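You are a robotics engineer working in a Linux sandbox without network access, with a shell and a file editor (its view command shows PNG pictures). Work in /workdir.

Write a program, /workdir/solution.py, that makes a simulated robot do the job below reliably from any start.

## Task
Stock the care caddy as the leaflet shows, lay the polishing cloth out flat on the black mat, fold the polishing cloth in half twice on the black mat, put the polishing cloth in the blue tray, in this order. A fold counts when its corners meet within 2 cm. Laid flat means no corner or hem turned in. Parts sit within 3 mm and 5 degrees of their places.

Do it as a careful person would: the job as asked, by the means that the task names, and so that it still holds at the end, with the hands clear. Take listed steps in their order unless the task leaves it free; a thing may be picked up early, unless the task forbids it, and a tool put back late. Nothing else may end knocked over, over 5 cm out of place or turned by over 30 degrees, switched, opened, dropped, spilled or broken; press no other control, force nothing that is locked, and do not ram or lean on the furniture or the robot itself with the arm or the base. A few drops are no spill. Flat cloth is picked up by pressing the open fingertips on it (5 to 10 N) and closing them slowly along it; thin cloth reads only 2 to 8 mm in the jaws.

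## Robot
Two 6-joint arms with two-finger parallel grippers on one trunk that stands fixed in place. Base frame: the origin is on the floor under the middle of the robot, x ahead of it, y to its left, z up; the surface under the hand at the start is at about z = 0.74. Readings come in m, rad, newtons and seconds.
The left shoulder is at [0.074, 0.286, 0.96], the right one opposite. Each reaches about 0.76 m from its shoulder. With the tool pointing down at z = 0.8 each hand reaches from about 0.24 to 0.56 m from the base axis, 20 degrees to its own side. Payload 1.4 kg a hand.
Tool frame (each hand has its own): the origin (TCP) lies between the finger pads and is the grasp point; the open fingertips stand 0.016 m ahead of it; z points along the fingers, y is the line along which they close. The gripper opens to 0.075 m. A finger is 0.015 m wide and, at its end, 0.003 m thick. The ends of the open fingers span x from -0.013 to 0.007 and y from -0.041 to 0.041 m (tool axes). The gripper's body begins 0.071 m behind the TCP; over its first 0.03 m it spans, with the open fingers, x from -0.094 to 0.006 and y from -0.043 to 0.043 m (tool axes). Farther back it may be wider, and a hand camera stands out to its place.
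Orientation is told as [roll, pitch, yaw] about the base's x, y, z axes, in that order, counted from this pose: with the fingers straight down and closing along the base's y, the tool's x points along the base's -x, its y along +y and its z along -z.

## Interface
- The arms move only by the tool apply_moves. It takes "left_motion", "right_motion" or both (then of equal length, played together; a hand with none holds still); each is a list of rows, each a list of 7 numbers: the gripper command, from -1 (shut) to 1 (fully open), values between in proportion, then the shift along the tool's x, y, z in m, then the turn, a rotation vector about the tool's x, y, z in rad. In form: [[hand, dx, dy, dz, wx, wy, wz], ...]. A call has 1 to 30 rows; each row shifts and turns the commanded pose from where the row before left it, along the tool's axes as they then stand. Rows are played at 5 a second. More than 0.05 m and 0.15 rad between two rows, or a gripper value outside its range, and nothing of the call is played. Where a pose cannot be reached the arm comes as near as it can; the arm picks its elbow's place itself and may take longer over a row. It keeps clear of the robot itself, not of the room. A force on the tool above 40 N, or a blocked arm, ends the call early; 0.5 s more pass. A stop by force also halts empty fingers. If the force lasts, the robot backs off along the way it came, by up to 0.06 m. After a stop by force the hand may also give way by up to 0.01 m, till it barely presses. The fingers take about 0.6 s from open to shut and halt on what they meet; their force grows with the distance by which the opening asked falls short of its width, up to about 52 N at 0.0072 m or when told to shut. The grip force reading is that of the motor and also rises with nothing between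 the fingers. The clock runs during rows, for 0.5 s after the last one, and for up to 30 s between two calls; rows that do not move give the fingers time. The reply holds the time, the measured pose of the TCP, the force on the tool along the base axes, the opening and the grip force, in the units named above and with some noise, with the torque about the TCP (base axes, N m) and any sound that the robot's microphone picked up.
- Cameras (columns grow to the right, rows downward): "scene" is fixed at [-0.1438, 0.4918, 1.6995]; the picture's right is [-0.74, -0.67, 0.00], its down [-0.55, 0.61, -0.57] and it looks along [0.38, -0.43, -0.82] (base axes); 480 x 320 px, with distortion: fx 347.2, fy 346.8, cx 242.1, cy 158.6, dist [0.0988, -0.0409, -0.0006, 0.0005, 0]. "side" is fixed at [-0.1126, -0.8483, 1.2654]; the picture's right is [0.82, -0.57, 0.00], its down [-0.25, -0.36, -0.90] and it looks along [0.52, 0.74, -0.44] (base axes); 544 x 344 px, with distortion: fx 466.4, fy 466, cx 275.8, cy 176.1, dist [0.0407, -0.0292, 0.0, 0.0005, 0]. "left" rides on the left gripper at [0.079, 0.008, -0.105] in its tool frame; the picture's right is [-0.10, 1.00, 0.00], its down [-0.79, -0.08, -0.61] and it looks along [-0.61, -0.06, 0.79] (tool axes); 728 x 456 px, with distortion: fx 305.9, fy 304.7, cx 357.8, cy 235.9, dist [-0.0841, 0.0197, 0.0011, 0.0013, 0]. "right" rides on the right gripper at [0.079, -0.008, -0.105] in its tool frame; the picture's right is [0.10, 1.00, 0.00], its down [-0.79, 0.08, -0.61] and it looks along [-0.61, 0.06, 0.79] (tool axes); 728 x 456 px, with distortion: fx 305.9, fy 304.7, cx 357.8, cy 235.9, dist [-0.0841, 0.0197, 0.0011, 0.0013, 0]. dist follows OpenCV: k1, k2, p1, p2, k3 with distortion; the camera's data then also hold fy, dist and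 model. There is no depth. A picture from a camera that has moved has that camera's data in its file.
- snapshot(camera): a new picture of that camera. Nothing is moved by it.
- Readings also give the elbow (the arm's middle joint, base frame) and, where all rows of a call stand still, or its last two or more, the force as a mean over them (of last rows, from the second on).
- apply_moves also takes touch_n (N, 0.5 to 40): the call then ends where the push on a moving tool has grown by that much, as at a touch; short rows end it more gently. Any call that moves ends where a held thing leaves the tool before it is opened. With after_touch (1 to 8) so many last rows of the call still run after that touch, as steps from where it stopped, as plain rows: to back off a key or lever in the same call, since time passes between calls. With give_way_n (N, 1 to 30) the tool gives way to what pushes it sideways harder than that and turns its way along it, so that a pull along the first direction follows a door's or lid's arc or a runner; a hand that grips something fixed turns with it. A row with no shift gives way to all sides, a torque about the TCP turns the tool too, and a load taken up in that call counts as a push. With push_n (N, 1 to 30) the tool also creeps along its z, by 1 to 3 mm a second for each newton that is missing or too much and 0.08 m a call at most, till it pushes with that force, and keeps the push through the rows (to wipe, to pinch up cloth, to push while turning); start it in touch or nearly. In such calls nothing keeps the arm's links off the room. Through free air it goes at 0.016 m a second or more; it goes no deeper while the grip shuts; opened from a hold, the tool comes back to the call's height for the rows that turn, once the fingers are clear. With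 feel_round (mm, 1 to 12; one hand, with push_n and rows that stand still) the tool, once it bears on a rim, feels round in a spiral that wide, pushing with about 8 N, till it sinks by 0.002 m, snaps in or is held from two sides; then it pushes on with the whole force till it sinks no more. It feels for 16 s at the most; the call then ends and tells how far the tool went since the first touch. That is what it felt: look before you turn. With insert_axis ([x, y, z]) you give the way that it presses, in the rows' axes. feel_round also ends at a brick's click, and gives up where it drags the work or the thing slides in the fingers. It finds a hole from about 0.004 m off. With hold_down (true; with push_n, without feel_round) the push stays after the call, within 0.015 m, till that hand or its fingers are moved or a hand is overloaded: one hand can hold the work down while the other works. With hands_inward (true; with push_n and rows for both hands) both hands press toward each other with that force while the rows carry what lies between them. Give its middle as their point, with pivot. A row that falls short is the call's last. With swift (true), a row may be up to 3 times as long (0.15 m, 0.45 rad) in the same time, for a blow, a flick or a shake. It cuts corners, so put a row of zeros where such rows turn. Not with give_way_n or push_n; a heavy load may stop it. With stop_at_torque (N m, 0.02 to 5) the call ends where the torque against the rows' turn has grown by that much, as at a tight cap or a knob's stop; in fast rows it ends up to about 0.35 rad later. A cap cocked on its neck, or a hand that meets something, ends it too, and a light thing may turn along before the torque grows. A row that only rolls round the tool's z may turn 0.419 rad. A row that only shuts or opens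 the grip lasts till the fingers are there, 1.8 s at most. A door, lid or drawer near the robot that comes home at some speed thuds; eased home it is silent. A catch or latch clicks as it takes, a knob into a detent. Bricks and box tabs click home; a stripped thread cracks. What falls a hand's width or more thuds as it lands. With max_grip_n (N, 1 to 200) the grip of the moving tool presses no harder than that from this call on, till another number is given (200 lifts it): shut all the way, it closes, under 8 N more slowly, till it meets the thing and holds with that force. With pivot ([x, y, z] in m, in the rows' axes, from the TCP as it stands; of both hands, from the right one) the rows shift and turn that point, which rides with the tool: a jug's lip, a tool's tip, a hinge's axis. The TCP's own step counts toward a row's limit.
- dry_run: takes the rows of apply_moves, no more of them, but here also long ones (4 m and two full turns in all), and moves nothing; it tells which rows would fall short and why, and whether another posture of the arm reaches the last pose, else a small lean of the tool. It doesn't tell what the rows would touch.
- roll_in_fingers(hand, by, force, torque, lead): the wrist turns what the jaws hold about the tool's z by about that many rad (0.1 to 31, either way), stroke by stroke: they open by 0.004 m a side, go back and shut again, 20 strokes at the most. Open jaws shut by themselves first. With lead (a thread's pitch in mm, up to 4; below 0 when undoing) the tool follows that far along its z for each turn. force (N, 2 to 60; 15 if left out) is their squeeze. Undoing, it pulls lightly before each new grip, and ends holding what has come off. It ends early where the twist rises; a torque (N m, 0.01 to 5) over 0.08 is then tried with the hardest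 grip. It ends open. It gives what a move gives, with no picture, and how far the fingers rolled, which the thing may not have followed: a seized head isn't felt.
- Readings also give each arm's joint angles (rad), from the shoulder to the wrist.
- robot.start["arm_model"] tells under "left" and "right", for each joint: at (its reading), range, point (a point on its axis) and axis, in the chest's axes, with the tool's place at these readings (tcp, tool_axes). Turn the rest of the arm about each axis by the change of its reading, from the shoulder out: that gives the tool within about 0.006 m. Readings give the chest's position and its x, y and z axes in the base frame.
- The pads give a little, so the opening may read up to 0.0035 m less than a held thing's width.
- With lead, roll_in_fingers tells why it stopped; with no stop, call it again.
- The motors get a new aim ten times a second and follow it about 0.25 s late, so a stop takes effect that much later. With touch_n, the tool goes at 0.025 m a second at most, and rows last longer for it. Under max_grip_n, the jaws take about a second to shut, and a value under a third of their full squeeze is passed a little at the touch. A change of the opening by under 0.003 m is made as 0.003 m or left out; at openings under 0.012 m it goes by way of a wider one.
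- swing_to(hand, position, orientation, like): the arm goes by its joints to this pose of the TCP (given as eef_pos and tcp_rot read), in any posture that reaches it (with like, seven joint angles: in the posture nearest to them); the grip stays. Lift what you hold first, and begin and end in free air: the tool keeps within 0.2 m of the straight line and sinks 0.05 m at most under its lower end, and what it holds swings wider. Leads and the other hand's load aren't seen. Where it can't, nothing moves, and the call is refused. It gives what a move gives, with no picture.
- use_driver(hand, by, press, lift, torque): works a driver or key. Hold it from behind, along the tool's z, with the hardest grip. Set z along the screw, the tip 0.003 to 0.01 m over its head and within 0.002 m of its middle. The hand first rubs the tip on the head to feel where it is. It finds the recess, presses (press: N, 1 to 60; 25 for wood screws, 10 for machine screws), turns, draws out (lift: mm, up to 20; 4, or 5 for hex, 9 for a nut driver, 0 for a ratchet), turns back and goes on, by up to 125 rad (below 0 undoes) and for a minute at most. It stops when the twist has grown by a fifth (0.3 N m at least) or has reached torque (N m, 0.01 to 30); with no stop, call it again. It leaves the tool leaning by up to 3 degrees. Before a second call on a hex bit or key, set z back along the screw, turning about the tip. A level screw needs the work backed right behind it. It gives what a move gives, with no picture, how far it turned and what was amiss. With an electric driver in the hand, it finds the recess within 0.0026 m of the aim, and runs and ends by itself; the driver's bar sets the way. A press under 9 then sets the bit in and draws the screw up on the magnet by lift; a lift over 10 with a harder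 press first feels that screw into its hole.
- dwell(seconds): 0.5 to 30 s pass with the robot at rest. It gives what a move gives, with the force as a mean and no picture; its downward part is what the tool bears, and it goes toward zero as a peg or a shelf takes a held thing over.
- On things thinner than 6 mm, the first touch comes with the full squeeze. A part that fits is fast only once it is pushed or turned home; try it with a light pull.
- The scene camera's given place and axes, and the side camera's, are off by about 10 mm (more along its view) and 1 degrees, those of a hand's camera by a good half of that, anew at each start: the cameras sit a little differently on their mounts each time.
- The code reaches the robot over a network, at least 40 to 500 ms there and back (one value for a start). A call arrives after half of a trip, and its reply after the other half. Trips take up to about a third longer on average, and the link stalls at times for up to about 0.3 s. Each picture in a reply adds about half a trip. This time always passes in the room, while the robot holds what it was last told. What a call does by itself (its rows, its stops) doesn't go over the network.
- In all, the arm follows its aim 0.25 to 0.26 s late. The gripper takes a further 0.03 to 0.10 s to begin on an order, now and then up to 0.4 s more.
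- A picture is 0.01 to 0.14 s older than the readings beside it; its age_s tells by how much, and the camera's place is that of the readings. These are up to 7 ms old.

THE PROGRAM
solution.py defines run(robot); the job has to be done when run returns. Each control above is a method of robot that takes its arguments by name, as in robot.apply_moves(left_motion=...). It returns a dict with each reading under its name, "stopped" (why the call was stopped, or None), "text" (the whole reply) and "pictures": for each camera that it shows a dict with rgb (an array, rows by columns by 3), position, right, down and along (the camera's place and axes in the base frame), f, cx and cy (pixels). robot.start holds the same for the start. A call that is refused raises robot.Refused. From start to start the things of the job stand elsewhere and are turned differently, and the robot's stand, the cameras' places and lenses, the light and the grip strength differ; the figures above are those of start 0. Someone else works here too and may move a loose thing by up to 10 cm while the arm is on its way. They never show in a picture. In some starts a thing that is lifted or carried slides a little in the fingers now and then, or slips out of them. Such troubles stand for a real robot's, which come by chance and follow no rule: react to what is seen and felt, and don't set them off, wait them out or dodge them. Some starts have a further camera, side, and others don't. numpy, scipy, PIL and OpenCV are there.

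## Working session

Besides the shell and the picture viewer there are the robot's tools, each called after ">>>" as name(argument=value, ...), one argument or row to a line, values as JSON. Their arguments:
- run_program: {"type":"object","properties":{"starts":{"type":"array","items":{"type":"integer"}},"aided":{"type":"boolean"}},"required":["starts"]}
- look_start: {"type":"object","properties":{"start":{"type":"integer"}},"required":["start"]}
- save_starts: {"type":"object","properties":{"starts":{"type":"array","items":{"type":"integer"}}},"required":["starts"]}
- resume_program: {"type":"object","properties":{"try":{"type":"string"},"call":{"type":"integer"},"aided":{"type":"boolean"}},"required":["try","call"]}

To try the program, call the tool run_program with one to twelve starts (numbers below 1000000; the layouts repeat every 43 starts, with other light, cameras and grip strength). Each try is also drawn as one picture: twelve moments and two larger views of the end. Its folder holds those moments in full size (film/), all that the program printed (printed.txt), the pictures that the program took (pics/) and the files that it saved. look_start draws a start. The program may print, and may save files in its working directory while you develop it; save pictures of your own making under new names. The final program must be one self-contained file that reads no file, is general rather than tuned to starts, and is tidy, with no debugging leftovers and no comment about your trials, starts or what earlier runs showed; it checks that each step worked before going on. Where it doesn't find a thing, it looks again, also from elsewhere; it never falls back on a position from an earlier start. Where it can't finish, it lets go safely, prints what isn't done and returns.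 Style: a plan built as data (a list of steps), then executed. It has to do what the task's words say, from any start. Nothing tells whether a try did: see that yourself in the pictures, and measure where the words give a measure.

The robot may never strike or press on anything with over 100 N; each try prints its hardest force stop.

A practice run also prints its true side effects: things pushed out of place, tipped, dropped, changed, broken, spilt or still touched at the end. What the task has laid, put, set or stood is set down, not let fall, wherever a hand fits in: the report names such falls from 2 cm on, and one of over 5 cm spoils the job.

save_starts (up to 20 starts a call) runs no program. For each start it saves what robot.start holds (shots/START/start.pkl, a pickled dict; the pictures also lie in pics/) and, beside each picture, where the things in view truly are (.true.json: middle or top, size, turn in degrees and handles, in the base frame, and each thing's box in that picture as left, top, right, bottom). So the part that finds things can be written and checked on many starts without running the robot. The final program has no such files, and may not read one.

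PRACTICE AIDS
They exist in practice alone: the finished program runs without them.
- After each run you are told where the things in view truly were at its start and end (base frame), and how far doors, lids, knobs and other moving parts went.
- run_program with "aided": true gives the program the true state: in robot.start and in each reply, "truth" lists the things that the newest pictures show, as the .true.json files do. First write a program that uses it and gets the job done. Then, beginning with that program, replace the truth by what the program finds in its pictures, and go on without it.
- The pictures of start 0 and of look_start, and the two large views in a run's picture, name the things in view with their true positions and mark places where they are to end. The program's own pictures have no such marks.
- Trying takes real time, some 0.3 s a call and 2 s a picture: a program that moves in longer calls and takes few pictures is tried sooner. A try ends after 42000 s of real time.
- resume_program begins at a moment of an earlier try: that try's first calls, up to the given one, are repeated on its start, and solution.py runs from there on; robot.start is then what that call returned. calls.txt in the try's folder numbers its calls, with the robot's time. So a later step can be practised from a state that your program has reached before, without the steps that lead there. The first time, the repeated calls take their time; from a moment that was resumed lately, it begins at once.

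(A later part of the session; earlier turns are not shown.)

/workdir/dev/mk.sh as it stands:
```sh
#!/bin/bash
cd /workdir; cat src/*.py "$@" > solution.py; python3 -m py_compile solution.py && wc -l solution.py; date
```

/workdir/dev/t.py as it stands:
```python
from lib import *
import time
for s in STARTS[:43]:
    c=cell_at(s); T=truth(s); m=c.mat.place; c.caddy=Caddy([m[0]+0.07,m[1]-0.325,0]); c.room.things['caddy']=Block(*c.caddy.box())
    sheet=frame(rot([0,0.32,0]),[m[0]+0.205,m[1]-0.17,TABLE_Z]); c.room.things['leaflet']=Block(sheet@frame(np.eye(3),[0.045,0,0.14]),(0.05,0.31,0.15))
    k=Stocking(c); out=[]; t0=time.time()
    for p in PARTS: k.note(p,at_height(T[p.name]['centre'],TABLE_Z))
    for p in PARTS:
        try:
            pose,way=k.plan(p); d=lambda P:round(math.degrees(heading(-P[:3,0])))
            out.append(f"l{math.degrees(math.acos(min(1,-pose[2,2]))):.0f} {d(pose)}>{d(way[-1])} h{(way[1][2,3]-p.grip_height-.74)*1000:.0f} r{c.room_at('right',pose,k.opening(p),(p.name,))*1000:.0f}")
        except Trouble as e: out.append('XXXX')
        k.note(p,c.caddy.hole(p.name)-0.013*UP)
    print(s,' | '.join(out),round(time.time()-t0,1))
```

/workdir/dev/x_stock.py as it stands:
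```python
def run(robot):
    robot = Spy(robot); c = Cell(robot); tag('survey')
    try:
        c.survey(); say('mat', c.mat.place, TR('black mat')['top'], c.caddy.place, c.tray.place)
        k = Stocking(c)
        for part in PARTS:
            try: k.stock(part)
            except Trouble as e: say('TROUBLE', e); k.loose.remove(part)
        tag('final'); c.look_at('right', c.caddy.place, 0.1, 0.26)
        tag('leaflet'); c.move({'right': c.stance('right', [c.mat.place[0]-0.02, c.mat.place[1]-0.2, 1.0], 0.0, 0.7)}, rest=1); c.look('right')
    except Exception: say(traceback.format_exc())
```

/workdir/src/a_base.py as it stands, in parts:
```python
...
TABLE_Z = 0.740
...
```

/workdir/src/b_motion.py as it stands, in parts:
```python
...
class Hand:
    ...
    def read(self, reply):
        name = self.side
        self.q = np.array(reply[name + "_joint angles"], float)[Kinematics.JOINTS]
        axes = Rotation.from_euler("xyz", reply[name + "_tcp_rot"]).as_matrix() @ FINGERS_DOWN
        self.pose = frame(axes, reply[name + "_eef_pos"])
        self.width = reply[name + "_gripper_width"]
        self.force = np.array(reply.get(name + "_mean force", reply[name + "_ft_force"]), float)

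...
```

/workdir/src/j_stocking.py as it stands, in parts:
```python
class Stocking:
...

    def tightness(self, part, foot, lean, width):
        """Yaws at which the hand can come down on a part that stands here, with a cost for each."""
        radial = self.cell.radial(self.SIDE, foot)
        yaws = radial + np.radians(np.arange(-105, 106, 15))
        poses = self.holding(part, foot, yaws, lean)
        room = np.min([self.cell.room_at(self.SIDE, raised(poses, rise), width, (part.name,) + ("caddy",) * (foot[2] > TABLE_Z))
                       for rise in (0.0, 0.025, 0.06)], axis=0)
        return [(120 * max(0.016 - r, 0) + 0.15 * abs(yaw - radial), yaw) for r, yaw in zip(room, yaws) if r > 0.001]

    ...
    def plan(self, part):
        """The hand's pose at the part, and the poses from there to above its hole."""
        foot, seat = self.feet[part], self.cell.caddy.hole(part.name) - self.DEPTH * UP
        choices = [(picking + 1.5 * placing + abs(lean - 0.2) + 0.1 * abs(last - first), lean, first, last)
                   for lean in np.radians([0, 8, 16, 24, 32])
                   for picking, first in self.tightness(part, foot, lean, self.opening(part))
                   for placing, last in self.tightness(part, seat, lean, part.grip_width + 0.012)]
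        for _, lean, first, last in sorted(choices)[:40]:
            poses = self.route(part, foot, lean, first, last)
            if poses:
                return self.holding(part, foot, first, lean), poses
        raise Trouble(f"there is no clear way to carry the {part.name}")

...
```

```bash
cd /workdir && python3 - <<'E'
p='/workdir/src/j_stocking.py'; s=open(p).read()
s=s.replace('''    def tightness(self, part, foot, lean, width):''','''    def tightness(self, part, foot, lean, width, skip=()):''')
s=s.replace('''(part.name,) + ("caddy",) * (foot[2] > TABLE_Z))
                       for rise in (0.0, 0.025, 0.06)], axis=0)''','''(part.name, *skip)) for rise in (0.0, 0.025, 0.06)], axis=0)''')
s=s.replace('part.grip_width + 0.012)]','part.grip_width + 0.012, ["caddy"])]')
open(p,'w').write(s)
E
./py dev/t.py
```

```text
0 l8 -38>7 h66 r16 | l8 -58>-49 h66 r23 | l16 -29>-5 h44 r18 | l8 -29>-46 h44 r34 | l0 63>-40 h44 r16 0.6
1 l8 -21>0 h44 r19 | l8 -1>-39 h44 r40 | l24 -22>1 h44 r48 | l8 -2>-52 h44 r16 | l8 13>-44 h44 r31 0.7
2 l8 36>21 h44 r34 | l16 66>71 h44 r31 | l0 59>131 h44 r16 | l8 -6>-43 h44 r19 | l0 37>-52 h44 r11 0.5
3 l8 -13>6 h44 r37 | l8 8>-48 h44 r34 | l16 -28>-7 h44 r48 | l8 22>-45 h44 r17 | l8 -6>-52 h44 r29 0.8
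4 l8 -16>7 h44 r38 | l0 41>-34 h44 r12 | l24 -73>-5 h44 r18 | l8 3>-46 h44 r21 | l0 25>-40 h44 r11 0.5
5 l8 -44>-7 h66 r16 | l8 -30>-48 h44 r16 | l16 -46>-7 h44 r48 | l8 -76>-48 h44 r26 | l8 -44>-56 h44 r24 0.6
6 l8 -46>-6 h44 r18 | l8 -22>-46 h66 r17 | l16 -42>-6 h44 r27 | l8 -28>-45 h44 r17 | l8 -38>-53 h44 r36 0.8
7 l8 6>7 h44 r37 | l8 -78>-49 h44 r19 | l16 -58>-5 h44 r29 | l8 -70>-46 h44 r17 | l8 -24>-55 h44 r24 0.6
8 l8 -22>-6 h44 r27 | l16 -33>-59 h44 r24 | l16 -10>-5 h44 r47 | l8 -7>-44 h44 r31 | l8 -29>-50 h44 r47 0.8
9 l8 -43>-13 h44 r30 | l8 -34>-52 h44 r27 | l24 -16>-14 h44 r24 | l8 -56>-52 h44 r47 | l8 -54>-44 h44 r16 0.7
10 l16 -38>-12 h44 r31 | l16 -42>-50 h44 r32 | l24 -29>-12 h44 r17 | l8 -27>-50 h44 r40 | l8 -29>-56 h44 r24 0.7
11 l8 27>13 h44 r50 | l8 -51>-42 h44 r20 | l24 -57>1 h44 r22 | l16 62>67 h44 r20 | l8 -11>-46 h44 r19 0.6
12 l8 -14>13 h44 r25 | l8 -21>-42 h44 r20 | l24 63>1 h44 r25 | l8 -52>-53 h44 r25 | l8 23>-46 h44 r23 0.7
13 l24 0>0 h44 r39 | l32 -17>52 h44 r32 | l24 -2>1 h44 r48 | l8 -27>-51 h44 r22 | l8 -33>-43 h44 r47 0.7
14 l8 36>13 h44 r35 | l8 15>-42 h44 r36 | l24 -15>1 h44 r38 | l24 56>52 h44 r23 | l8 -48>-46 h44 r27 0.7
15 l8 4>6 h44 r30 | l8 -30>-48 h66 r26 | l16 -18>-7 h44 r33 | l8 -8>-45 h44 r47 | l8 -45>-52 h44 r19 0.7
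16 l8 -17>0 h44 r23 | l8 -34>-40 h44 r41 | l24 35>1 h44 r25 | l8 -20>-38 h44 r16 | l8 -27>-46 h44 r29 0.7
17 l8 -55>-7 h66 r16 | l8 -35>-48 h44 r18 | l16 -40>-7 h44 r25 | l8 -60>-48 h44 r21 | l0 -18>-41 h44 r11 0.5
18 l8 -29>0 h44 r32 | l8 4>-40 h66 r41 | l24 -12>1 h44 r22 | l8 -29>-38 h44 r17 | l8 -17>-46 h44 r31 0.7
19 l24 -23>0 h44 r32 | l32 6>52 h44 r31 | l24 -9>1 h44 r46 | l8 -12>-51 h44 r45 | l8 -28>-43 h44 r47 0.7
20 l8 -41>-6 h44 r59 | l8 -19>-46 h44 r18 | l16 3>-6 h44 r34 | l8 -76>-45 h44 r28 | l8 -3>-53 h44 r40 0.6
21 l8 12>0 h44 r17 | l8 -28>-40 h44 r21 | l24 -29>1 h44 r31 | l8 -39>-38 h44 r32 | l8 -64>-46 h44 r32 0.6
22 l8 20>14 h44 r16 | l8 -73>-42 h44 r22 | l24 -42>3 h44 r19 | l8 22>-52 h44 r27 | l0 -71>-46 h44 r16 0.5
23 l8 -14>-14 h44 r16 | l8 -33>-39 h44 r18 | l24 -54>-16 h44 r27 | l8 -21>-40 h44 r28 | l8 -66>-47 h44 r47 0.6
24 l8 1>0 h44 r33 | l8 -16>-40 h44 r27 | l24 -34>1 h44 r30 | l8 1>-38 h44 r16 | l8 -71>-46 h44 r29 0.7
25 l8 -7>-6 h44 r46 | l16 -20>-60 h44 r27 | l16 -38>-5 h44 r40 | l8 0>-44 h44 r30 | l8 -60>-50 h44 r17 0.7
26 l8 8>6 h44 r41 | l8 -35>-48 h44 r41 | l16 -6>-7 h44 r44 | l16 -56>-45 h44 r17 | l8 -25>-52 h44 r22 0.7
27 l8 19>6 h44 r28 | l8 -6>-48 h44 r22 | l16 -16>-7 h44 r21 | l8 -22>-45 h44 r47 | l8 9>-52 h44 r47 0.7
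28 l8 13>7 h44 r23 | l0 1>-34 h66 r5 | l16 -51>-5 h44 r32 | l0 -60>-46 h44 r15 | l8 -20>-55 h44 r18 0.5
29 l8 20>6 h44 r50 | l8 -5>-49 h44 r18 | l16 -21>-6 h44 r31 | l8 73>-45 h44 r21 | l8 -61>-53 h44 r22 0.6
30 l8 19>14 h44 r37 | l0 55>-42 h44 r8 | l24 -47>3 h44 r28 | l0 46>-37 h44 r11 | l0 -15>-46 h44 r11 0.4
31 l24 17>10 h44 r41 | l32 50>62 h44 r20 | l24 4>-2 h44 r37 | l8 -14>-39 h44 r47 | l8 27>-46 h44 r47 0.7
32 l8 16>6 h44 r40 | l8 -1>-48 h44 r21 | l16 -17>-7 h44 r48 | l8 24>-45 h44 r31 | l8 -18>-52 h44 r16 0.7
33 l8 -22>7 h44 r22 | l8 -48>-49 h44 r24 | l0 0>115 h44 r14 | l8 7>-46 h44 r24 | l0 -58>-40 h44 r12 0.5
34 l8 32>7 h44 r16 | l8 -30>-49 h44 r22 | l16 -25>-5 h44 r17 | l0 -11>-45 h44 r11 | l8 -27>-55 h44 r20 0.5
35 l8 -1>-6 h44 r47 | l16 -14>-59 h66 r24 | l16 -32>-5 h44 r20 | l8 -23>-44 h44 r43 | l8 -41>-50 h44 r47 0.7
36 l8 -1>0 h44 r42 | l8 -10>-39 h44 r28 | l24 -28>1 h44 r38 | l8 -39>-52 h44 r40 | l8 9>-44 h44 r44 0.7
37 l8 4>-6 h44 r25 | l8 -39>-46 h44 r23 | l16 -40>-6 h44 r39 | l8 -62>-45 h44 r22 | l8 -10>-53 h44 r45 0.7
38 l8 -6>-6 h44 r37 | l16 -31>-60 h44 r25 | l16 -43>-5 h44 r41 | l8 -32>-44 h44 r18 | l8 -17>-50 h44 r25 0.7
39 l8 -13>-14 h44 r39 | l8 -51>-39 h44 r20 | l24 -34>-16 h44 r18 | l8 -75>-40 h44 r20 | l8 -62>-47 h44 r21 0.6
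40 l8 7>0 h44 r29 | l8 -20>-41 h44 r24 | l24 -82>2 h44 r9 | l8 -74>-39 h44 r21 | l0 -4>-48 h44 r18 0.4
41 l24 -14>0 h44 r36 | l32 0>52 h44 r28 | l24 -19>1 h44 r40 | l8 -31>-51 h44 r47 | l8 3>-43 h44 r41 0.7
42 l8 8>0 h44 r44 | l8 14>-39 h66 r21 | l24 -44>1 h66 r22 | l8 -18>-52 h44 r47 | l8 -3>-44 h44 r47 0.7
```

```bash
cd /workdir && dev/mk.sh dev/hooks.py dev/x_stock.py && ./py dev/fake.py 0 600
```

```text
1839 solution.py
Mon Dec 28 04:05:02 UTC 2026
[14 t13.8 r3] mat [ 0.35   0.034 -0.   ] [0.353, 0.03, 0.744] [ 0.471 -0.26  -0.034] [ 0.247  0.357 -0.045]
[25 t30.6 r5] TROUBLE the floor oil bottle was not found standing on the table
[36 t43.0 r6] TROUBLE the beeswax jar was not found standing on the table
[47 t55.4 r7] TROUBLE the felt buffer was not found standing on the table
[58 t67.8 r7] TROUBLE the light stain pot was not found standing on the table
[69 t80.2 r8] TROUBLE the dark stain pot was not found standing on the table
```

>>> run_program(
  starts=[0,2,4,5,13,17,22,28,30,33,39,41],
  aided=true,
)

```text
start 0: the program ran to its end; ended at 161 s after 147 calls; force stops 0; side effects: none; picture: runs/049_start0/film.png
truly, at the start (base frame, m): floor oil bottle middle [0.245, -0.443, 0.79], turned -50.0 degrees; beeswax jar middle [0.261, -0.24, 0.76], turned -5.0 degrees; felt buffer middle [0.305, -0.36, 0.764], turned 150.0 degrees; light stain pot middle [0.306, -0.436, 0.763], turned -168.0 degrees; dark stain pot middle [0.224, -0.334, 0.763], turned -3.0 degrees; polishing cloth middle [0.533, 0.367, 0.763], its own corners [[0.502, 0.348, 0.741], [0.568, 0.28, 0.741], [0.49, 0.31, 0.763], [0.569, 0.472, 0.741]], 20% lying open; black mat top [0.353, 0.03, 0.744], turned -90.0 degrees; tray top [0.276, 0.393, 0.744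], turned -92.0 degrees; care caddy middle [0.423, -0.295, 0.753], turned -90.0 degrees; leaflet middle [0.667, -0.212, 0.873], turned -90.0 degrees; blue tray middle [0.276, 0.393, 0.75], turned -92.0 degrees; yellow plug middle [0.33, -0.58, 0.747], turned -90.0 degrees
truly, at the end (base frame, m): floor oil bottle middle [0.45, -0.249, 0.802], turned -3.0 degrees; beeswax jar middle [0.448, -0.326, 0.779], turned 17.0 degrees; felt buffer middle [0.386, -0.241, 0.776], turned -153.0 degrees; light stain pot middle [0.381, -0.302, 0.775], turned 179.0 degrees; dark stain pot middle [0.224, -0.334, 0.763], turned -3.0 degrees; polishing cloth middle [0.533, 0.367, 0.763], its own corners [[0.502, 0.348, 0.741], [0.568, 0.28, 0.741], [0.49, 0.31, 0.763], [0.569, 0.472, 0.741]], 20% lying open; black mat top [0.353, 0.03, 0.744], turned -90.0 degrees; tray top [0.276, 0.393, 0.744], turned -92.0 degrees; shipping label middle [0.323, 0.655, 0.815], turned -90.0 degrees; label feeder middle [0.349, 0.655, 0.777], turned -90.0 degrees; care caddy middle [0.423, -0.295, 0.753], turned -90.0 degrees; red tape gun middle [0.357, 0.784, 0.769], turned 2.0 degrees; blue tray middle [0.276, 0.393, 0.75], turned -92.0 degrees; leaflet middle [0.667, -0.212, 0.873], turned -90.0 degrees

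start 2: the program ran to its end; ended at 271 s after 185 calls; force stops 0; side effects: none; picture: runs/049_start2/film.png
truly, at the start (base frame, m): floor oil bottle middle [0.287, -0.136, 0.79], turned -171.0 degrees; beeswax jar middle [0.266, -0.22, 0.76], turned -117.0 degrees; felt buffer middle [0.222, -0.304, 0.764], turned -170.0 degrees; light stain pot middle [0.348, -0.331, 0.763], turned 10.0 degrees; dark stain pot middle [0.208, -0.112, 0.763], turned 158.0 degrees; polishing cloth middle [0.549, 0.512, 0.766], its own corners [[0.507, 0.484, 0.741], [0.568, 0.4, 0.741], [0.494, 0.47, 0.759], [0.601, 0.571, 0.741]], 20% lying open; black mat top [0.353, 0.13, 0.744], turned -90.0 degrees; tray top [0.284, 0.485, 0.744], turned -99.0 degrees; care caddy middle [0.423, -0.195, 0.753], turned -90.0 degrees; blue tray middle [0.284, 0.485, 0.75], turned -99.0 degrees; leaflet middle [0.664, -0.119, 0.873], turned -91.0 degrees
truly, at the end (base frame, m): floor oil bottle middle [0.45, -0.15, 0.802], turned 174.0 degrees; beeswax jar middle [0.45, -0.227, 0.779], turned -114.0 degrees; felt buffer middle [0.387, -0.142, 0.776], turned -96.0 degrees; light stain pot middle [0.381, -0.201, 0.775], turned -29.0 degrees; dark stain pot middle [0.388, -0.256, 0.776], turned 95.0 degrees; polishing cloth middle [0.549, 0.512, 0.766], its own corners [[0.507, 0.484, 0.741], [0.568, 0.4, 0.741], [0.494, 0.47, 0.759], [0.601, 0.571, 0.741]], 20% lying open; black mat top [0.353, 0.13, 0.744], turned -90.0 degrees; tray top [0.284, 0.485, 0.744], turned -99.0 degrees; blue tray middle [0.284, 0.485, 0.75], turned -99.0 degrees; shipping label middle [0.323, 0.755, 0.815], turned -90.0 degrees; label feeder middle [0.349, 0.755, 0.777], turned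 -90.0 degrees; care caddy middle [0.423, -0.195, 0.753], turned -90.0 degrees; leaflet middle [0.664, -0.119, 0.873], turned -91.0 degrees; red tape gun middle [0.357, 0.884, 0.769], turned 2.0 degrees

start 4: the program ran to its end; ended at 142 s after 128 calls; force stops 0; side effects: none; picture: runs/049_start4/film.png
truly, at the start (base frame, m): floor oil bottle middle [0.307, -0.371, 0.79], turned -9.0 degrees; beeswax jar middle [0.217, -0.405, 0.76], turned -30.0 degrees; felt buffer middle [0.242, -0.295, 0.764], turned 134.0 degrees; light stain pot middle [0.311, -0.217, 0.763], turned -86.0 degrees; dark stain pot middle [0.202, -0.18, 0.763], turned -34.0 degrees; polishing cloth middle [0.54, 0.347, 0.757], its own corners [[0.495, 0.348, 0.741], [0.536, 0.25, 0.741], [0.476, 0.334, 0.753], [0.635, 0.452, 0.742]], 24% lying open; black mat top [0.353, 0.03, 0.744], turned -90.0 degrees; tray top [0.282, 0.381, 0.744], turned -91.0 degrees; care caddy middle [0.423, -0.295, 0.753], turned -90.0 degrees; blue tray middle [0.282, 0.381, 0.75], turned -91.0 degrees; leaflet middle [0.706, -0.135, 0.873], turned -89.0 degrees
truly, at the end (base frame, m): floor oil bottle middle [0.532, -0.249, 0.769], turned 157.0 degrees; beeswax jar middle [0.45, -0.328, 0.772], turned -96.0 degrees; felt buffer middle [0.387, -0.241, 0.776], turned -158.0 degrees; light stain pot middle [0.382, -0.302, 0.775], turned -132.0 degrees; dark stain pot middle [0.202, -0.18, 0.763], turned -34.0 degrees; polishing cloth middle [0.54, 0.347, 0.757], its own corners [[0.495, 0.348, 0.741], [0.536, 0.25, 0.741], [0.476, 0.334, 0.753], [0.635, 0.452, 0.742]], 24% lying open; black mat top [0.353, 0.03, 0.744], turned -90.0 degrees; tray top [0.282, 0.381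, 0.744], turned -91.0 degrees; blue tray middle [0.282, 0.381, 0.75], turned -91.0 degrees; shipping label middle [0.323, 0.655, 0.815], turned -90.0 degrees; care caddy middle [0.423, -0.295, 0.753], turned -90.0 degrees; label feeder middle [0.349, 0.655, 0.777], turned -90.0 degrees; leaflet middle [0.706, -0.135, 0.873], turned -89.0 degrees; red tape gun middle [0.357, 0.784, 0.769], turned 2.0 degrees

start 5: the program ran to its end; ended at 256 s after 160 calls; force stops 0; side effects: none; picture: runs/049_start5/film.png
truly, at the start (base frame, m): floor oil bottle middle [0.219, -0.456, 0.79], turned -174.0 degrees; beeswax jar middle [0.288, -0.432, 0.76], turned 9.0 degrees; felt buffer middle [0.3, -0.551, 0.764], turned -9.0 degrees; light stain pot middle [0.24, -0.352, 0.763], turned -49.0 degrees; dark stain pot middle [0.279, -0.297, 0.763], turned -172.0 degrees; polishing cloth middle [0.47, 0.301, 0.76], its own corners [[0.431, 0.285, 0.741], [0.487, 0.192, 0.741], [0.421, 0.252, 0.747], [0.538, 0.385, 0.743]], 22% lying open; black mat top [0.353, -0.07, 0.744], turned -90.0 degrees; tray top [0.283, 0.285, 0.744], turned -92.0 degrees; care caddy middle [0.423, -0.395, 0.753], turned -90.0 degrees; blue tray middle [0.283, 0.285, 0.75], turned -92.0 degrees; leaflet middle [0.679, -0.193, 0.873], turned -100.0 degrees
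truly, at the end (base frame, m): floor oil bottle middle [0.452, -0.351, 0.802], turned -140.0 degrees; beeswax jar middle [0.447, -0.427, 0.779], turned -6.0 degrees; felt buffer middle [0.377, -0.612, 0.759], turned 76.0 degrees; light stain pot middle [0.382, -0.402, 0.775], turned -25.0 degrees; dark stain pot middle [0.391, -0.463, 0.778], turned -180.0 degrees; polishing cloth middle [0.47, 0.301, 0.76], its own corners [[0.431, 0.285, 0.741], [0.487, 0.192, 0.741], [0.421, 0.252, 0.747], [0.538, 0.385, 0.743]], 22% lying open; black mat top [0.353, -0.07, 0.744], turned -90.0 degrees; tray top [0.283, 0.285, 0.744], turned -92.0 degrees; blue tray middle [0.283, 0.285, 0.75], turned -92.0 degrees; shipping label middle [0.323, 0.555, 0.815], turned -90.0 degrees; care caddy middle [0.423, -0.395, 0.753], turned -90.0 degrees; label feeder middle [0.349, 0.555, 0.777], turned -90.0 degrees; leaflet middle [0.679, -0.193, 0.873], turned -100.0 degrees; red tape gun middle [0.357, 0.684, 0.769], turned 2.0 degrees

start 13: the program ran to its end; ended at 245 s after 177 calls; force stops 0; side effects: none; picture: runs/049_start13/film.png
truly, at the start (base frame, m): floor oil bottle middle [0.373, -0.299, 0.79], turned 87.0 degrees; beeswax jar middle [0.413, -0.411, 0.76], turned 158.0 degrees; felt buffer middle [0.443, -0.312, 0.764], turned -15.0 degrees; light stain pot middle [0.325, -0.433, 0.763], turned 100.0 degrees; dark stain pot middle [0.359, -0.496, 0.763], turned 97.0 degrees; polishing cloth middle [0.658, 0.355, 0.761], its own corners [[0.626, 0.358, 0.741], [0.642, 0.261, 0.741], [0.606, 0.317, 0.756], [0.75, 0.443, 0.743]], 23% lying open; black mat top [0.503, -0.02, 0.744], turned -90.0 degrees; tray top [0.437, 0.3, 0.744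], turned -84.0 degrees; yellow lead middle [0.381, -0.66, 0.743]; yellow plug middle [0.48, -0.63, 0.747], turned -90.0 degrees; blue tray middle [0.437, 0.3, 0.75], turned -84.0 degrees; yellow plug middle [0.48, -0.69, 0.747], turned -90.0 degrees; care caddy middle [0.573, -0.345, 0.753], turned -90.0 degrees; red plug middle [0.48, -0.774, 0.747], turned -90.0 degrees
truly, at the end (base frame, m): floor oil bottle middle [0.6, -0.3, 0.802], turned 85.0 degrees; beeswax jar middle [0.598, -0.378, 0.772], turned -133.0 degrees; felt buffer middle [0.537, -0.291, 0.776], turned -27.0 degrees; light stain pot middle [0.534, -0.358, 0.776], turned 17.0 degrees; dark stain pot middle [0.539, -0.408, 0.777], turned 85.0 degrees; polishing cloth middle [0.658, 0.355, 0.761], its own corners [[0.626, 0.358, 0.741], [0.642, 0.261, 0.741], [0.606, 0.317, 0.756], [0.75, 0.443, 0.743]], 23% lying open; black mat top [0.503, -0.02, 0.744], turned -90.0 degrees; tray top [0.437, 0.3, 0.744], turned -84.0 degrees; care caddy middle [0.573, -0.345, 0.753], turned -90.0 degrees; blue tray middle [0.437, 0.3, 0.75], turned -84.0 degrees; shipping label middle [0.473, 0.605, 0.815], turned -90.0 degrees; label feeder middle [0.499, 0.605, 0.777], turned -90.0 degrees; leaflet middle [0.83, -0.2, 0.873], turned -95.0 degrees

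start 17: the program ran to its end; ended at 200 s after 175 calls; force stops 0; side effects: none; picture: runs/049_start17/film.png
truly, at the start (base frame, m): floor oil bottle middle [0.191, -0.484, 0.79], turned 1.0 degrees; beeswax jar middle [0.285, -0.32, 0.76], turned -64.0 degrees; felt buffer middle [0.339, -0.532, 0.764], turned 134.0 degrees; light stain pot middle [0.254, -0.492, 0.763], turned -174.0 degrees; dark stain pot middle [0.21, -0.35, 0.763], turned 122.0 degrees; polishing cloth middle [0.518, 0.268, 0.762], its own corners [[0.482, 0.276, 0.741], [0.483, 0.174, 0.741], [0.467, 0.266, 0.764], [0.613, 0.344, 0.742]], 20% lying open; black mat top [0.353, -0.07, 0.744], turned -90.0 degrees; tray top [0.288, 0.291, 0.744], turned -84.0 degrees; care caddy middle [0.423, -0.395, 0.753], turned -90.0 degrees; blue tray middle [0.288, 0.291, 0.75], turned -84.0 degrees; yellow plug middle [0.33, -0.68, 0.747], turned -90.0 degrees; leaflet middle [0.678, -0.173, 0.873], turned -103.0 degrees; yellow lead middle [0.231, -0.71, 0.743]; yellow plug middle [0.33, -0.74, 0.747], turned -90.0 degrees; gypsum cube middle [0.423, -0.748, 0.775], turned -90.0 degrees
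truly, at the end (base frame, m): floor oil bottle middle [0.235, -0.552, 0.759], turned 53.0 degrees; beeswax jar middle [0.447, -0.427, 0.772], turned -63.0 degrees; felt buffer middle [0.386, -0.342, 0.776], turned 166.0 degrees; light stain pot middle [0.381, -0.402, 0.775], turned -162.0 degrees; dark stain pot middle [0.26, -0.516, 0.755], turned -126.0 degrees; polishing cloth middle [0.518, 0.268, 0.762], its own corners [[0.482, 0.276, 0.741], [0.483, 0.174, 0.741], [0.467, 0.266, 0.764], [0.613, 0.344, 0.742]], 20% lying open; black mat top [0.353, -0.07, 0.744], turned -90.0 degrees; tray top [0.288, 0.291, 0.744], turned -84.0 degrees; blue tray middle [0.288, 0.291, 0.75], turned -84.0 degrees; shipping label middle [0.323, 0.555, 0.815], turned -90.0 degrees; care caddy middle [0.423, -0.395, 0.753], turned -90.0 degrees; label feeder middle [0.349, 0.555, 0.777], turned -90.0 degrees; leaflet middle [0.678, -0.173, 0.873], turned -103.0 degrees; red tape gun middle [0.357, 0.684, 0.769], turned 2.0 degrees

start 22: the program ran to its end; ended at 252 s after 164 calls; force stops 0; side effects: none; picture: runs/049_start22/film.png
truly, at the start (base frame, m): floor oil bottle middle [0.232, -0.237, 0.79], turned -135.0 degrees; beeswax jar middle [0.245, -0.397, 0.76], turned 176.0 degrees; felt buffer middle [0.408, -0.374, 0.764], turned -83.0 degrees; light stain pot middle [0.303, -0.2, 0.763], turned -1.0 degrees; dark stain pot middle [0.227, -0.333, 0.763], turned -14.0 degrees; polishing cloth middle [0.566, 0.403, 0.762], its own corners [[0.521, 0.413, 0.741], [0.539, 0.313, 0.741], [0.494, 0.377, 0.767], [0.678, 0.45, 0.743]], 20% lying open; black mat top [0.353, 0.08, 0.744], turned -90.0 degrees; tray top [0.29, 0.398,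 0.744], turned -91.0 degrees; care caddy middle [0.423, -0.245, 0.753], turned -90.0 degrees; blue tray middle [0.29, 0.398, 0.75], turned -91.0 degrees; leaflet middle [0.687, -0.142, 0.873], turned -95.0 degrees
truly, at the end (base frame, m): floor oil bottle middle [0.232, -0.237, 0.79], turned -135.0 degrees; beeswax jar middle [0.447, -0.277, 0.772], turned -123.0 degrees; felt buffer middle [0.386, -0.19, 0.776], turned -37.0 degrees; light stain pot middle [0.382, -0.252, 0.775], turned 18.0 degrees; dark stain pot middle [0.391, -0.311, 0.778], turned 36.0 degrees; polishing cloth middle [0.566, 0.403, 0.762], its own corners [[0.521, 0.413, 0.741], [0.539, 0.313, 0.741], [0.494, 0.377, 0.767], [0.678, 0.45, 0.743]], 20% lying open; black mat top [0.353, 0.08, 0.744], turned -90.0 degrees; tray top [0.29, 0.398, 0.744], turned -91.0 degrees; blue tray middle [0.29, 0.398, 0.75], turned -91.0 degrees; shipping label middle [0.323, 0.705, 0.815], turned -90.0 degrees; care caddy middle [0.423, -0.245, 0.753], turned -90.0 degrees; label feeder middle [0.349, 0.705, 0.777], turned -90.0 degrees; leaflet middle [0.687, -0.142, 0.873], turned -95.0 degrees; red tape gun middle [0.357, 0.834, 0.769], turned 2.0 degrees

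start 28: the program ran to its end; ended at 173 s after 155 calls; force stops 0; side effects: none; picture: runs/049_start28/film.png
truly, at the start (base frame, m): floor oil bottle middle [0.296, -0.247, 0.79], turned -125.0 degrees; beeswax jar middle [0.21, -0.298, 0.76], turned 75.0 degrees; felt buffer middle [0.291, -0.325, 0.764], turned -120.0 degrees; light stain pot middle [0.224, -0.393, 0.763], turned -91.0 degrees; dark stain pot middle [0.425, -0.43, 0.763], turned -19.0 degrees; polishing cloth middle [0.491, 0.335, 0.769], its own corners [[0.445, 0.32, 0.741], [0.48, 0.221, 0.741], [0.436, 0.291, 0.741], [0.544, 0.376, 0.741]], 20% lying open; black mat top [0.353, 0.03, 0.744], turned -90.0 degrees; tray top [0.29, 0.389, 0.744], turned -87.0 degrees; care caddy middle [0.423, -0.295, 0.753], turned -90.0 degrees; blue tray middle [0.29, 0.389, 0.75], turned -87.0 degrees; leaflet middle [0.709, -0.174, 0.873], turned -85.0 degrees; yellow plug middle [0.33, -0.58, 0.747], turned -90.0 degrees
truly, at the end (base frame, m): floor oil bottle middle [0.451, -0.25, 0.802], turned -130.0 degrees; beeswax jar middle [0.21, -0.298, 0.76], turned 75.0 degrees; felt buffer middle [0.386, -0.24, 0.776], turned -58.0 degrees; light stain pot middle [0.381, -0.304, 0.775], turned -105.0 degrees; dark stain pot middle [0.39, -0.363, 0.778], turned -47.0 degrees; polishing cloth middle [0.491, 0.335, 0.769], its own corners [[0.445, 0.32, 0.741], [0.48, 0.221, 0.741], [0.436, 0.291, 0.741], [0.544, 0.376, 0.741]], 20% lying open; black mat top [0.353, 0.03, 0.744], turned -90.0 degrees; tray top [0.29, 0.389, 0.744], turned -87.0 degrees; blue tray middle [0.29, 0.389, 0.75], turned -87.0 degrees; shipping label middle [0.323, 0.655, 0.815], turned -90.0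 degrees; care caddy middle [0.423, -0.295, 0.753], turned -90.0 degrees; label feeder middle [0.349, 0.655, 0.777], turned -90.0 degrees; red tape gun middle [0.357, 0.784, 0.769], turned 2.0 degrees; leaflet middle [0.709, -0.174, 0.873], turned -85.0 degrees

start 30: the program ran to its end; ended at 273 s after 173 calls; force stops 0; side effects: none; picture: runs/049_start30/film.png
truly, at the start (base frame, m): floor oil bottle middle [0.304, -0.214, 0.79], turned -55.0 degrees; beeswax jar middle [0.226, -0.223, 0.76], turned -151.0 degrees; felt buffer middle [0.303, -0.372, 0.764], turned -85.0 degrees; light stain pot middle [0.216, -0.138, 0.763], turned 167.0 degrees; dark stain pot middle [0.194, -0.335, 0.763], turned -154.0 degrees; polishing cloth middle [0.502, 0.385, 0.762], its own corners [[0.465, 0.382, 0.741], [0.512, 0.298, 0.741], [0.453, 0.37, 0.744], [0.581, 0.486, 0.741]], 21% lying open; black mat top [0.353, 0.08, 0.744], turned -90.0 degrees; tray top [0.301, 0.409, 0.744], turned -97.0 degrees; care caddy middle [0.423, -0.245, 0.753], turned -90.0 degrees; blue tray middle [0.301, 0.409, 0.75], turned -97.0 degrees
truly, at the end (base frame, m): floor oil bottle middle [0.45, -0.201, 0.802], turned -60.0 degrees; beeswax jar middle [0.447, -0.277, 0.772], turned -127.0 degrees; felt buffer middle [0.388, -0.19, 0.776], turned -32.0 degrees; light stain pot middle [0.381, -0.253, 0.775], turned 73.0 degrees; dark stain pot middle [0.194, -0.335, 0.763], turned -154.0 degrees; polishing cloth middle [0.502, 0.385, 0.762], its own corners [[0.465, 0.382, 0.741], [0.512, 0.298, 0.741], [0.453, 0.37, 0.744], [0.581, 0.486, 0.741]], 21% lying open; black mat top [0.353, 0.08, 0.744], turned -90.0 degrees; tray top [0.301,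 0.409, 0.744], turned -97.0 degrees; shipping label middle [0.323, 0.705, 0.815], turned -90.0 degrees; label feeder middle [0.349, 0.705, 0.777], turned -90.0 degrees; care caddy middle [0.423, -0.245, 0.753], turned -90.0 degrees; red tape gun middle [0.357, 0.834, 0.769], turned 2.0 degrees; blue tray middle [0.301, 0.409, 0.75], turned -97.0 degrees; leaflet middle [0.702, -0.109, 0.873], turned -81.0 degrees

start 33: the program ran to its end; ended at 140 s after 127 calls; force stops 0; side effects: none; picture: runs/049_start33/film.png
truly, at the start (base frame, m): floor oil bottle middle [0.376, -0.426, 0.79], turned -166.0 degrees; beeswax jar middle [0.276, -0.441, 0.76], turned 175.0 degrees; felt buffer middle [0.195, -0.436, 0.764], turned -21.0 degrees; light stain pot middle [0.315, -0.267, 0.763], turned 128.0 degrees; dark stain pot middle [0.219, -0.336, 0.763], turned 97.0 degrees; polishing cloth middle [0.537, 0.375, 0.76], its own corners [[0.484, 0.345, 0.741], [0.537, 0.248, 0.741], [0.473, 0.335, 0.766], [0.591, 0.465, 0.741]], 22% lying open; black mat top [0.353, 0.03, 0.744], turned -90.0 degrees; tray top [0.315, 0.39, 0.744], turned -88.0 degrees; care caddy middle [0.423, -0.295, 0.753], turned -90.0 degrees; leaflet middle [0.662, -0.139, 0.873], turned -91.0 degrees; yellow plug middle [0.33, -0.58, 0.747], turned -90.0 degrees; blue tray middle [0.315, 0.39, 0.75], turned -88.0 degrees
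truly, at the end (base frame, m): floor oil bottle middle [0.395, -0.249, 0.783], turned -80.0 degrees; beeswax jar middle [0.449, -0.326, 0.779], turned 175.0 degrees; felt buffer middle [0.195, -0.436, 0.764], turned -21.0 degrees; light stain pot middle [0.381, -0.304, 0.775], turned 120.0 degrees; dark stain pot middle [0.219, -0.336, 0.763], turned 97.0 degrees; polishing cloth middle [0.537, 0.375, 0.76], its own corners [[0.484, 0.345, 0.741], [0.537, 0.248, 0.741], [0.473, 0.335, 0.766], [0.591, 0.465, 0.741]], 22% lying open; black mat top [0.353, 0.03, 0.744], turned -90.0 degrees; tray top [0.315, 0.39, 0.744], turned -88.0 degrees; shipping label middle [0.323, 0.655, 0.815], turned -90.0 degrees; label feeder middle [0.349, 0.655, 0.777], turned -90.0 degrees; care caddy middle [0.423, -0.295, 0.753], turned -90.0 degrees; red tape gun middle [0.357, 0.784, 0.769], turned 2.0 degrees; blue tray middle [0.315, 0.39, 0.75], turned -88.0 degrees; leaflet middle [0.662, -0.139, 0.873], turned -91.0 degrees

start 39: the program ran to its end; ended at 283 s after 225 calls; force stops 0; side effects: none; picture: runs/049_start39/film.png
truly, at the start (base frame, m): floor oil bottle middle [0.31, -0.357, 0.79], turned -116.0 degrees; beeswax jar middle [0.271, -0.452, 0.76], turned 0.0 degrees; felt buffer middle [0.269, -0.538, 0.764], turned -71.0 degrees; light stain pot middle [0.233, -0.345, 0.763], turned -82.0 degrees; dark stain pot middle [0.196, -0.554, 0.763], turned -172.0 degrees; polishing cloth middle [0.481, 0.186, 0.759], its own corners [[0.44, 0.174, 0.741], [0.476, 0.076, 0.741], [0.429, 0.132, 0.775], [0.557, 0.26, 0.741]], 22% lying open; black mat top [0.353, -0.12, 0.744], turned -90.0 degrees; tray top [0.291, 0.248, 0.744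], turned -89.0 degrees; yellow lead middle [0.231, -0.76, 0.743]; yellow plug middle [0.33, -0.73, 0.747], turned -90.0 degrees; yellow plug middle [0.33, -0.79, 0.747], turned -90.0 degrees; blue tray middle [0.291, 0.248, 0.75], turned -89.0 degrees; gypsum cube middle [0.423, -0.798, 0.775], turned -90.0 degrees; care caddy middle [0.423, -0.445, 0.753], turned -90.0 degrees; red plug middle [0.33, -0.874, 0.747], turned -90.0 degrees; cement cube middle [0.423, -0.876, 0.775], turned -90.0 degrees
truly, at the end (base frame, m): floor oil bottle middle [0.45, -0.402, 0.802], turned -119.0 degrees; beeswax jar middle [0.447, -0.477, 0.772], turned 11.0 degrees; felt buffer middle [0.386, -0.392, 0.776], turned -45.0 degrees; light stain pot middle [0.382, -0.453, 0.775], turned -60.0 degrees; dark stain pot middle [0.384, -0.504, 0.775], turned -152.0 degrees; polishing cloth middle [0.481, 0.186, 0.759], its own corners [[0.44, 0.174, 0.741], [0.476, 0.076, 0.741], [0.429, 0.132, 0.775], [0.557, 0.26, 0.741]], 22% lying open; black mat top [0.353, -0.12, 0.744], turned -90.0 degrees; blue tray middle [0.291, 0.248, 0.75], turned -89.0 degrees; care caddy middle [0.423, -0.445, 0.753], turned -90.0 degrees; label feeder middle [0.349, 0.505, 0.777], turned -90.0 degrees; leaflet middle [0.682, -0.247, 0.873], turned -87.0 degrees; red tape gun middle [0.357, 0.634, 0.769], turned 2.0 degrees

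start 41: the program ran to its end; ended at 236 s after 188 calls; force stops 0; side effects: none; picture: runs/049_start41/film.png
truly, at the start (base frame, m): floor oil bottle middle [0.419, -0.391, 0.79], turned -77.0 degrees; beeswax jar middle [0.362, -0.301, 0.76], turned 154.0 degrees; felt buffer middle [0.352, -0.401, 0.764], turned 90.0 degrees; light stain pot middle [0.374, -0.487, 0.763], turned 121.0 degrees; dark stain pot middle [0.442, -0.28, 0.763], turned 119.0 degrees; polishing cloth middle [0.672, 0.341, 0.765], its own corners [[0.628, 0.325, 0.741], [0.681, 0.271, 0.741], [0.612, 0.31, 0.772], [0.658, 0.422, 0.741]], 19% lying open; black mat top [0.503, -0.02, 0.744], turned -90.0 degrees; tray top [0.443, 0.323, 0.744], turned -97.0 degrees; yellow lead middle [0.381, -0.66, 0.743]; blue tray middle [0.443, 0.323, 0.75], turned -97.0 degrees; yellow plug middle [0.48, -0.63, 0.747], turned -90.0 degrees; yellow plug middle [0.48, -0.69, 0.747], turned -90.0 degrees; care caddy middle [0.573, -0.345, 0.753], turned -90.0 degrees; red plug middle [0.48, -0.774, 0.747], turned -90.0 degrees; gypsum cube middle [0.573, -0.698, 0.775], turned -90.0 degrees
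truly, at the end (base frame, m): floor oil bottle middle [0.6, -0.3, 0.802], turned -63.0 degrees; beeswax jar middle [0.601, -0.377, 0.772], turned -154.0 degrees; felt buffer middle [0.535, -0.292, 0.782], turned 54.0 degrees; light stain pot middle [0.534, -0.355, 0.775], turned 100.0 degrees; dark stain pot middle [0.538, -0.404, 0.776], turned 86.0 degrees; polishing cloth middle [0.672, 0.341, 0.765], its own corners [[0.628, 0.325, 0.741], [0.681, 0.271, 0.741], [0.612, 0.31, 0.772], [0.658, 0.422, 0.741]], 19% lying open; black mat top [0.503, -0.02, 0.744], turned -90.0 degrees; tray top [0.443, 0.323, 0.744], turned -97.0 degrees; care caddy middle [0.573, -0.345, 0.753], turned -90.0 degrees; blue tray middle [0.443, 0.323, 0.75], turned -97.0 degrees; shipping label middle [0.473, 0.605, 0.815], turned -90.0 degrees; label feeder middle [0.499, 0.605, 0.777], turned -90.0 degrees; leaflet middle [0.81, -0.229, 0.873], turned -92.0 degrees
```

```bash
cd /workdir; for s in 0 5; do echo == $s; cut -c1-210 runs/049_start$s/log.txt | sed 's/  */ /g' | grep -v seated | head -${N:-38}; done
```

```text
== 0
[12 t12.1 r24] mat [ 0.343 0.029 -0.022] [0.353, 0.03, 0.744] [ 0.406 -0.302 -0.021] [ 0.278 0.401 -0.048]
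[15 t21.9 r36] floor oil bottle {'light': [-18.0, -5.0], 'floor': [-19.0, -4.0], 'beesw': [-14.0, -2.0], 'felt ': [-18.0, -4.0], 'dark ': [-16.0, -2.0]}
[27 t34.9 r53] fetch [array([ 0.225, -0.448, 0.85 , -41.53 , 8. ]), array([ 0.434, -0.257, 0.85 , 6.526, 8. ])] 0.0354 [-0.59 0.48 -0.02]
[34 t44.0 r72] hover [2.375 0.189 6.737] six [ 1.562 -4.975 0.878] [-0.037 0.334 0.287] stood [ 5.607 -0.121 62.59 ] [0.405 0.155] [-1.7 -0.1 -1.2]
[38 t46.8 r79] hover [-0.573 0.14 4.812] six [-3.7 -1.67 1.652] [-0.107 0.266 0.026] stood [ 5.707 -0.295 62.865] [0.725 0.275] [ 0.5 0.6 -0.9]
[39 t48.2 r82] down [ 1.164 2.045 -6.556] [ 0.7 -0.6 -0.9]
[40 t49.5 r84] floor [ 2.336 2.024 -17.414] [-0.2 -0.6 3.8]
[44 t52.2 r90] RESULT True True [-1. 1.] [0.752, 0.852] 0 [0.423, -0.295, 0.753] -90.0
[47 t55.5 r94] beeswax jar {'light': [-19.0, -6.0], 'beesw': [-14.0, -3.0], 'felt ': [-16.0, -6.0], 'dark ': [-18.0, -2.0]}
[58 t68.2 r110] fetch [array([ 0.247, -0.241, 0.826, -72.936, 8. ]), array([ 0.438, -0.33 , 0.826, -49.523, 8. ])] 0.0528 [ 0.06 -0.22 0.82]
[65 t76.4 r125] hover [ 0.752 -0.225 7.804] six [-0.374 3.872 0.647] [-0.228 0.529 -0.186] stood [ 2.247 0.449 38.772] [0.628 0.134] [-1.3 0. -0.6]
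[71 t81.0 r133] hover [ 0.875 -0.854 7.072] six [0.18 3.918 1.32 ] [-0.243 0.581 -0.233] stood [ 2.24 0.352 38.723] [0.438 0.062] [-0.8 0.7 -1. ]
[72 t82.4 r135] down [-0.646 -0.795 -4.873] [ 0.5 0.7 -0.3]
[73 t83.8 r138] floor [-0.541 -0.733 -6.062] [-0.7 -0.3 6.9]
[77 t86.6 r144] RESULT True True [-3. 1.] [0.749, 0.809] 18 [0.423, -0.295, 0.753] -90.0
[80 t90.0 r148] felt buffer {'light': [-18.0, -3.0], 'felt ': [-17.0, -3.0], 'dark ': [-17.0, -1.0]}
[93 t104.7 r167] fetch [array([ 0.291, -0.372, 0.813, -60.35 , 24. ]), array([ 0.38 , -0.243, 0.813, -4.704, 24. ])] 0.0282 [-0.43 -0.05 -0.06]
[100 t112.7 r183] hover [ 2.329 -0.027 7.238] six [-2.894 -0.548 2.434] [ 0.086 0.208 -0.072] stood [21.222 0.469 40.557] [ 0.24 -0.005] [-1.1 -0.4 -0.5]
[103 t114.7 r187] hover [-0.436 0.182 5.07 ] six [-2.616 1.576 2.676] [ 0.068 0.246 -0.328] stood [21.708 0.324 40.319] [0.827 0.177] [ 0.3 0.2 -0.8]
[104 t116.1 r190] down [ 0.565 0.049 -7.749] [0.3 1.1 0.1]
[105 t117.3 r192] floor [ 0.869 -0.111 -15.815] [-0.2 -0.2 3.1]
[109 t120.3 r198] RESULT True True [-1. -0.] [0.752, 0.8] 0 [0.423, -0.295, 0.753] -90.0
[112 t123.8 r203] light stain pot {'light': [-18.0, -5.0], 'dark ': [-17.0, -2.0]}
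[119 t132.3 r215] fetch [array([ 0.288, -0.442, 0.81 , -31.748, 8. ]), array([ 0.37 , -0.305, 0.81 , -45.862, 8. ])] 0.0285 [-0.14 0.18 0.22]
[126 t139.7 r230] hover [-1.46 -0.555 4.26 ] six [-1.378 2.9 0.71 ] [-0.22 0.34 0.05] stood [ 2.924 -0.324 42.364] [0.344 0.007] [ 1. 0.2 -0.5]
[128 t140.9 r233] hover [-0.818 -0.171 4.837] six [-0.119 3.745 1.32 ] [-0.096 0.239 -0.153] stood [ 2.714 -0.327 42.185] [0.34 0.27] [ 0. 0.8 -0.6]
[129 t142.3 r235] down [-0.67 -0.673 -8.581] [ 0.9 -0.1 0.9]
[130 t143.5 r238] floor [ -0.699 -0.682 -16.754] [ 0.9 -0.4 3.5]
[134 t146.1 r243] RESULT True True [-2. 1.] [0.752, 0.799] 0 [0.423, -0.295, 0.753] -90.0
[137 t149.5 r248] dark stain pot {'dark ': [-15.0, -1.0]}
[138 t151.5 r250] note apply_moves {} {'right hand out of reach, approached as far as the arm can': "row 5 (row 5: the arm would meet the robot's body; short by 0.016 m and 0.017 rad)"}
[140 t153.5 r253] note apply_moves {} {'right hand out of reach, approached as far as the arm can': "row 2 (row 2: the arm would meet the robot's body; short by 0.024 m and 0.017 rad)"}
[142 t155.6 r255] note apply_moves {} {'right hand out of reach, approached as far as the arm can': "row 2 (row 2: the arm would meet the robot's body; short by 0.024 m and 0.017 rad)"}
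[143 t156.6 r256] TROUBLE a hand could not get to where it was sent
== 5
[12 t16.7 r30] mat [ 0.365 -0.066 0.011] [0.353, -0.07, 0.744] [ 0.44 -0.393 0.011] [ 0.29 0.274 -0.029]
[15 t27.5 r42] floor oil bottle {'beesw': [17.0, 0.0], 'floor': [16.0, 0.0], 'felt ': [19.0, -1.0], 'light': [17.0, 1.0], 'dark ': [15.0, 0.0]}
[24 t42.1 r60] fetch [array([ 0.238, -0.46 , 0.85 , -41.563, 8. ]), array([ 0.465, -0.349, 0.85 , -6.926, 8. ])] 0.035 [ 0.53 -0.47 -0.11]
[30 t52.3 r84] hover [-0.232 -0.262 4.703] six [ 2.67 -4.763 -0.247] [-0.117 0.297 0.428] stood [ 5.903 1.071 60.458] [ 0.351 -0.251] [-1.3 0.5 -0.9]
[33 t55.7 r91] hover [-0.793 -0.562 4.836] six [ 2.887 -2.949 -0.01 ] [-0.177 0.345 0.22 ] stood [ 9.107 -0.912 59.094] [ 0.854 -0.157] [-1.3 -0.5 -1.4]
[34 t57.5 r94] down [-0.689 -1.012 -7.817] [-0.4 0.6 -0.8]
[35 t59.1 r97] floor [ 0.123 -1.075 -15.665] [0.1 0.3 3.2]
[39 t63.1 r106] RESULT True True [ 1. -1.] [0.752, 0.852] 0 [0.423, -0.395, 0.753] -90.0
[42 t67.8 r112] beeswax jar {'beesw': [18.0, -0.0], 'felt ': [19.0, -1.0], 'light': [16.0, 0.0], 'dark ': [15.0, -0.0]}
[51 t82.2 r129] fetch [array([ 0.308, -0.434, 0.804, -28.275, 8. ]), array([ 0.466, -0.427, 0.804, -47.29 , 8. ])] 0.0529 [-0.55 0.18 0.11]
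[58 t92.1 r146] hover [ 2.89 -1.712 9.637] six [ 0.598 -4.676 0.442] [-0.287 0.483 0.309] stood [ 6.551 0.601 39.622] [0.122 0.111] [-1. 0. -0.9]
[63 t97.7 r155] hover [-0.112 0.169 4.576] six [ 0.891 -4.227 0.486] [-0.133 0.367 0.17 ] stood [ 6.711 0.463 39.404] [ 0.504 -0.228] [-0.4 -0.1 -0.4]
[64 t99.5 r159] down [ 0.534 -0.236 -3.926] [-1.2 0.7 2. ]
[66 t118.0 r195] note apply_moves {'push_n': 8, 'feel_round': 4, 'insert_axis': [0.10529863283201935, -0.0021101375465201948, 0.9944384069630684]} {'the right tool went since the first touch': [0.0003, 0.000
[66 t118.0 r195] felt [ 1.636 1.363 -5.991] [-0.59 -0.32 7.33]
[67 t119.8 r199] floor [ 1.658 1.13 -6.389] [-0.5 1.3 10.7]
[71 t123.6 r207] RESULT True True [-4. 0.] [0.75, 0.807] 18 [0.423, -0.395, 0.753] -90.0
[74 t128.3 r213] felt buffer {'felt ': [20.0, -0.0], 'light': [17.0, 1.0], 'dark ': [16.0, 1.0]}
[84 t144.0 r232] fetch [array([ 0.324, -0.556, 0.812, -44.061, 16. ]), array([ 0.403, -0.341, 0.812, -6.813, 16. ])] 0.0272 [ 0.07 0.26 -0.05]
[85 t146.0 r235] note apply_moves {} {'stopped': 'stopped in row 5 (right hand): the held thing left the tool; the commanded pose is now the measured one', 'stopped in row 5 (right hand)': 'the held thing le
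[88 t149.2 r239] LOST {'name': 'felt buffer', 'centre': [0.377, -0.612, 0.759], 'size': [0.044, 0.044, 0.048], 'yaw': 76.0, 'tilt': 105, 'foot_top_z': [0.727, 0.792]}
[98 t167.7 r263] TROUBLE the felt buffer was not found standing on the table
[101 t172.1 r269] light stain pot {'light': [17.0, 0.0], 'dark ': [15.0, -1.0]}
[111 t187.8 r287] fetch [array([ 0.26 , -0.354, 0.81 , -59.639, 8. ]), array([ 0.397, -0.403, 0.81 , -31.948, 8. ])] 0.0288 [ 0.38 -0.24 0.01]
[118 t197.6 r305] hover [-0.674 0.331 4.304] six [ 2.709 -4.328 0.552] [-0.09 0.241 0.42 ] stood [ 5.734 0.466 43.515] [ 0.89 -0.126] [ 0.9 0.6 -0.5]
[122 t201.7 r313] RESULT False True [-1. 1.] [0.752, 0.799] 0 [0.423, -0.395, 0.753] -90.0
[125 t206.0 r319] dark stain pot {'dark ': [15.0, 1.0]}
[137 t223.6 r341] fetch [array([ 0.299, -0.297, 0.81 , -29.001, 8. ]), array([ 0.404, -0.458, 0.81 , -54.606, 8. ])] 0.0281 [-0.29 -0.01 -0.13]
[144 t234.0 r360] hover [-0.693 -0.421 4.647] six [-3.483 0.468 1.578] [-0.516 0.627 -0.315] stood [ 7.106 0.586 45.544] [ 0.775 -0.518] [ 0.8 0.3 -0.9]
[150 t240.8 r373] hover [-1.85 0.104 5.325] six [-3.898 -0.229 1.423] [-0.245 0.701 -0.207] stood [ 7.042 0.573 45.531] [ 1.133 -0.575] [ 0.3 0.1 -1.3]
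[151 t242.6 r376] down [-0.801 -0.653 -6.079] [ 0.6 -0.1 3.1]
[152 t244.2 r380] floor [-0.702 -0.566 -6.378] [ 0.2 -0.3 9. ]
[156 t248.3 r388] RESULT True False [ 8. -8.] [0.748, 0.807] 61 [0.423, -0.395, 0.753] -90.0
```

```bash
cd /workdir && grep -h -E "note|TROUBLE|Error" runs/049_start*/log.txt | cut -d']' -f2- | sed -E 's/[0-9]+(\.[0-9]+)?/N/g; s/-N/N/g' | cut -c1-260 | sort | uniq -c | sort -rn | head -20
```

```text
     31     note apply_moves {} {'right hand out of reach, approached as far as the arm can': "row N (row N: the arm would meet the robot's body; short by N m and N rad)"}
      8     note apply_moves {'push_n': N, 'feel_round': N, 'insert_axis': [N, N, N]} {'the right tool went since the first touch': [N, N, N]}
      4  TROUBLE a hand could not get to where it was sent
      3     note apply_moves {} {'stopped': 'stopped in row N (right hand): the held thing left the tool; the commanded pose is now the measured one', 'stopped in row N (right hand)': 'the held thing left the tool; the commanded pose is now the measured one'}
      2  TROUBLE the dark stain pot could not be put in its hole
      2     note apply_moves {'push_n': N, 'feel_round': N, 'insert_axis': [N, N, N]} {'stopped': 'stopped in row N (right hand): it sank and bears again, or is held from two sides; the commanded pose is now the measured one', 'the right tool went since the first touc
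      1  TROUBLE there is no clear way to carry the beeswax jar
      1  TROUBLE the floor oil bottle was not found standing on the table
      1  TROUBLE the floor oil bottle could not be put in its hole
      1  TROUBLE the felt buffer was not found standing on the table
```

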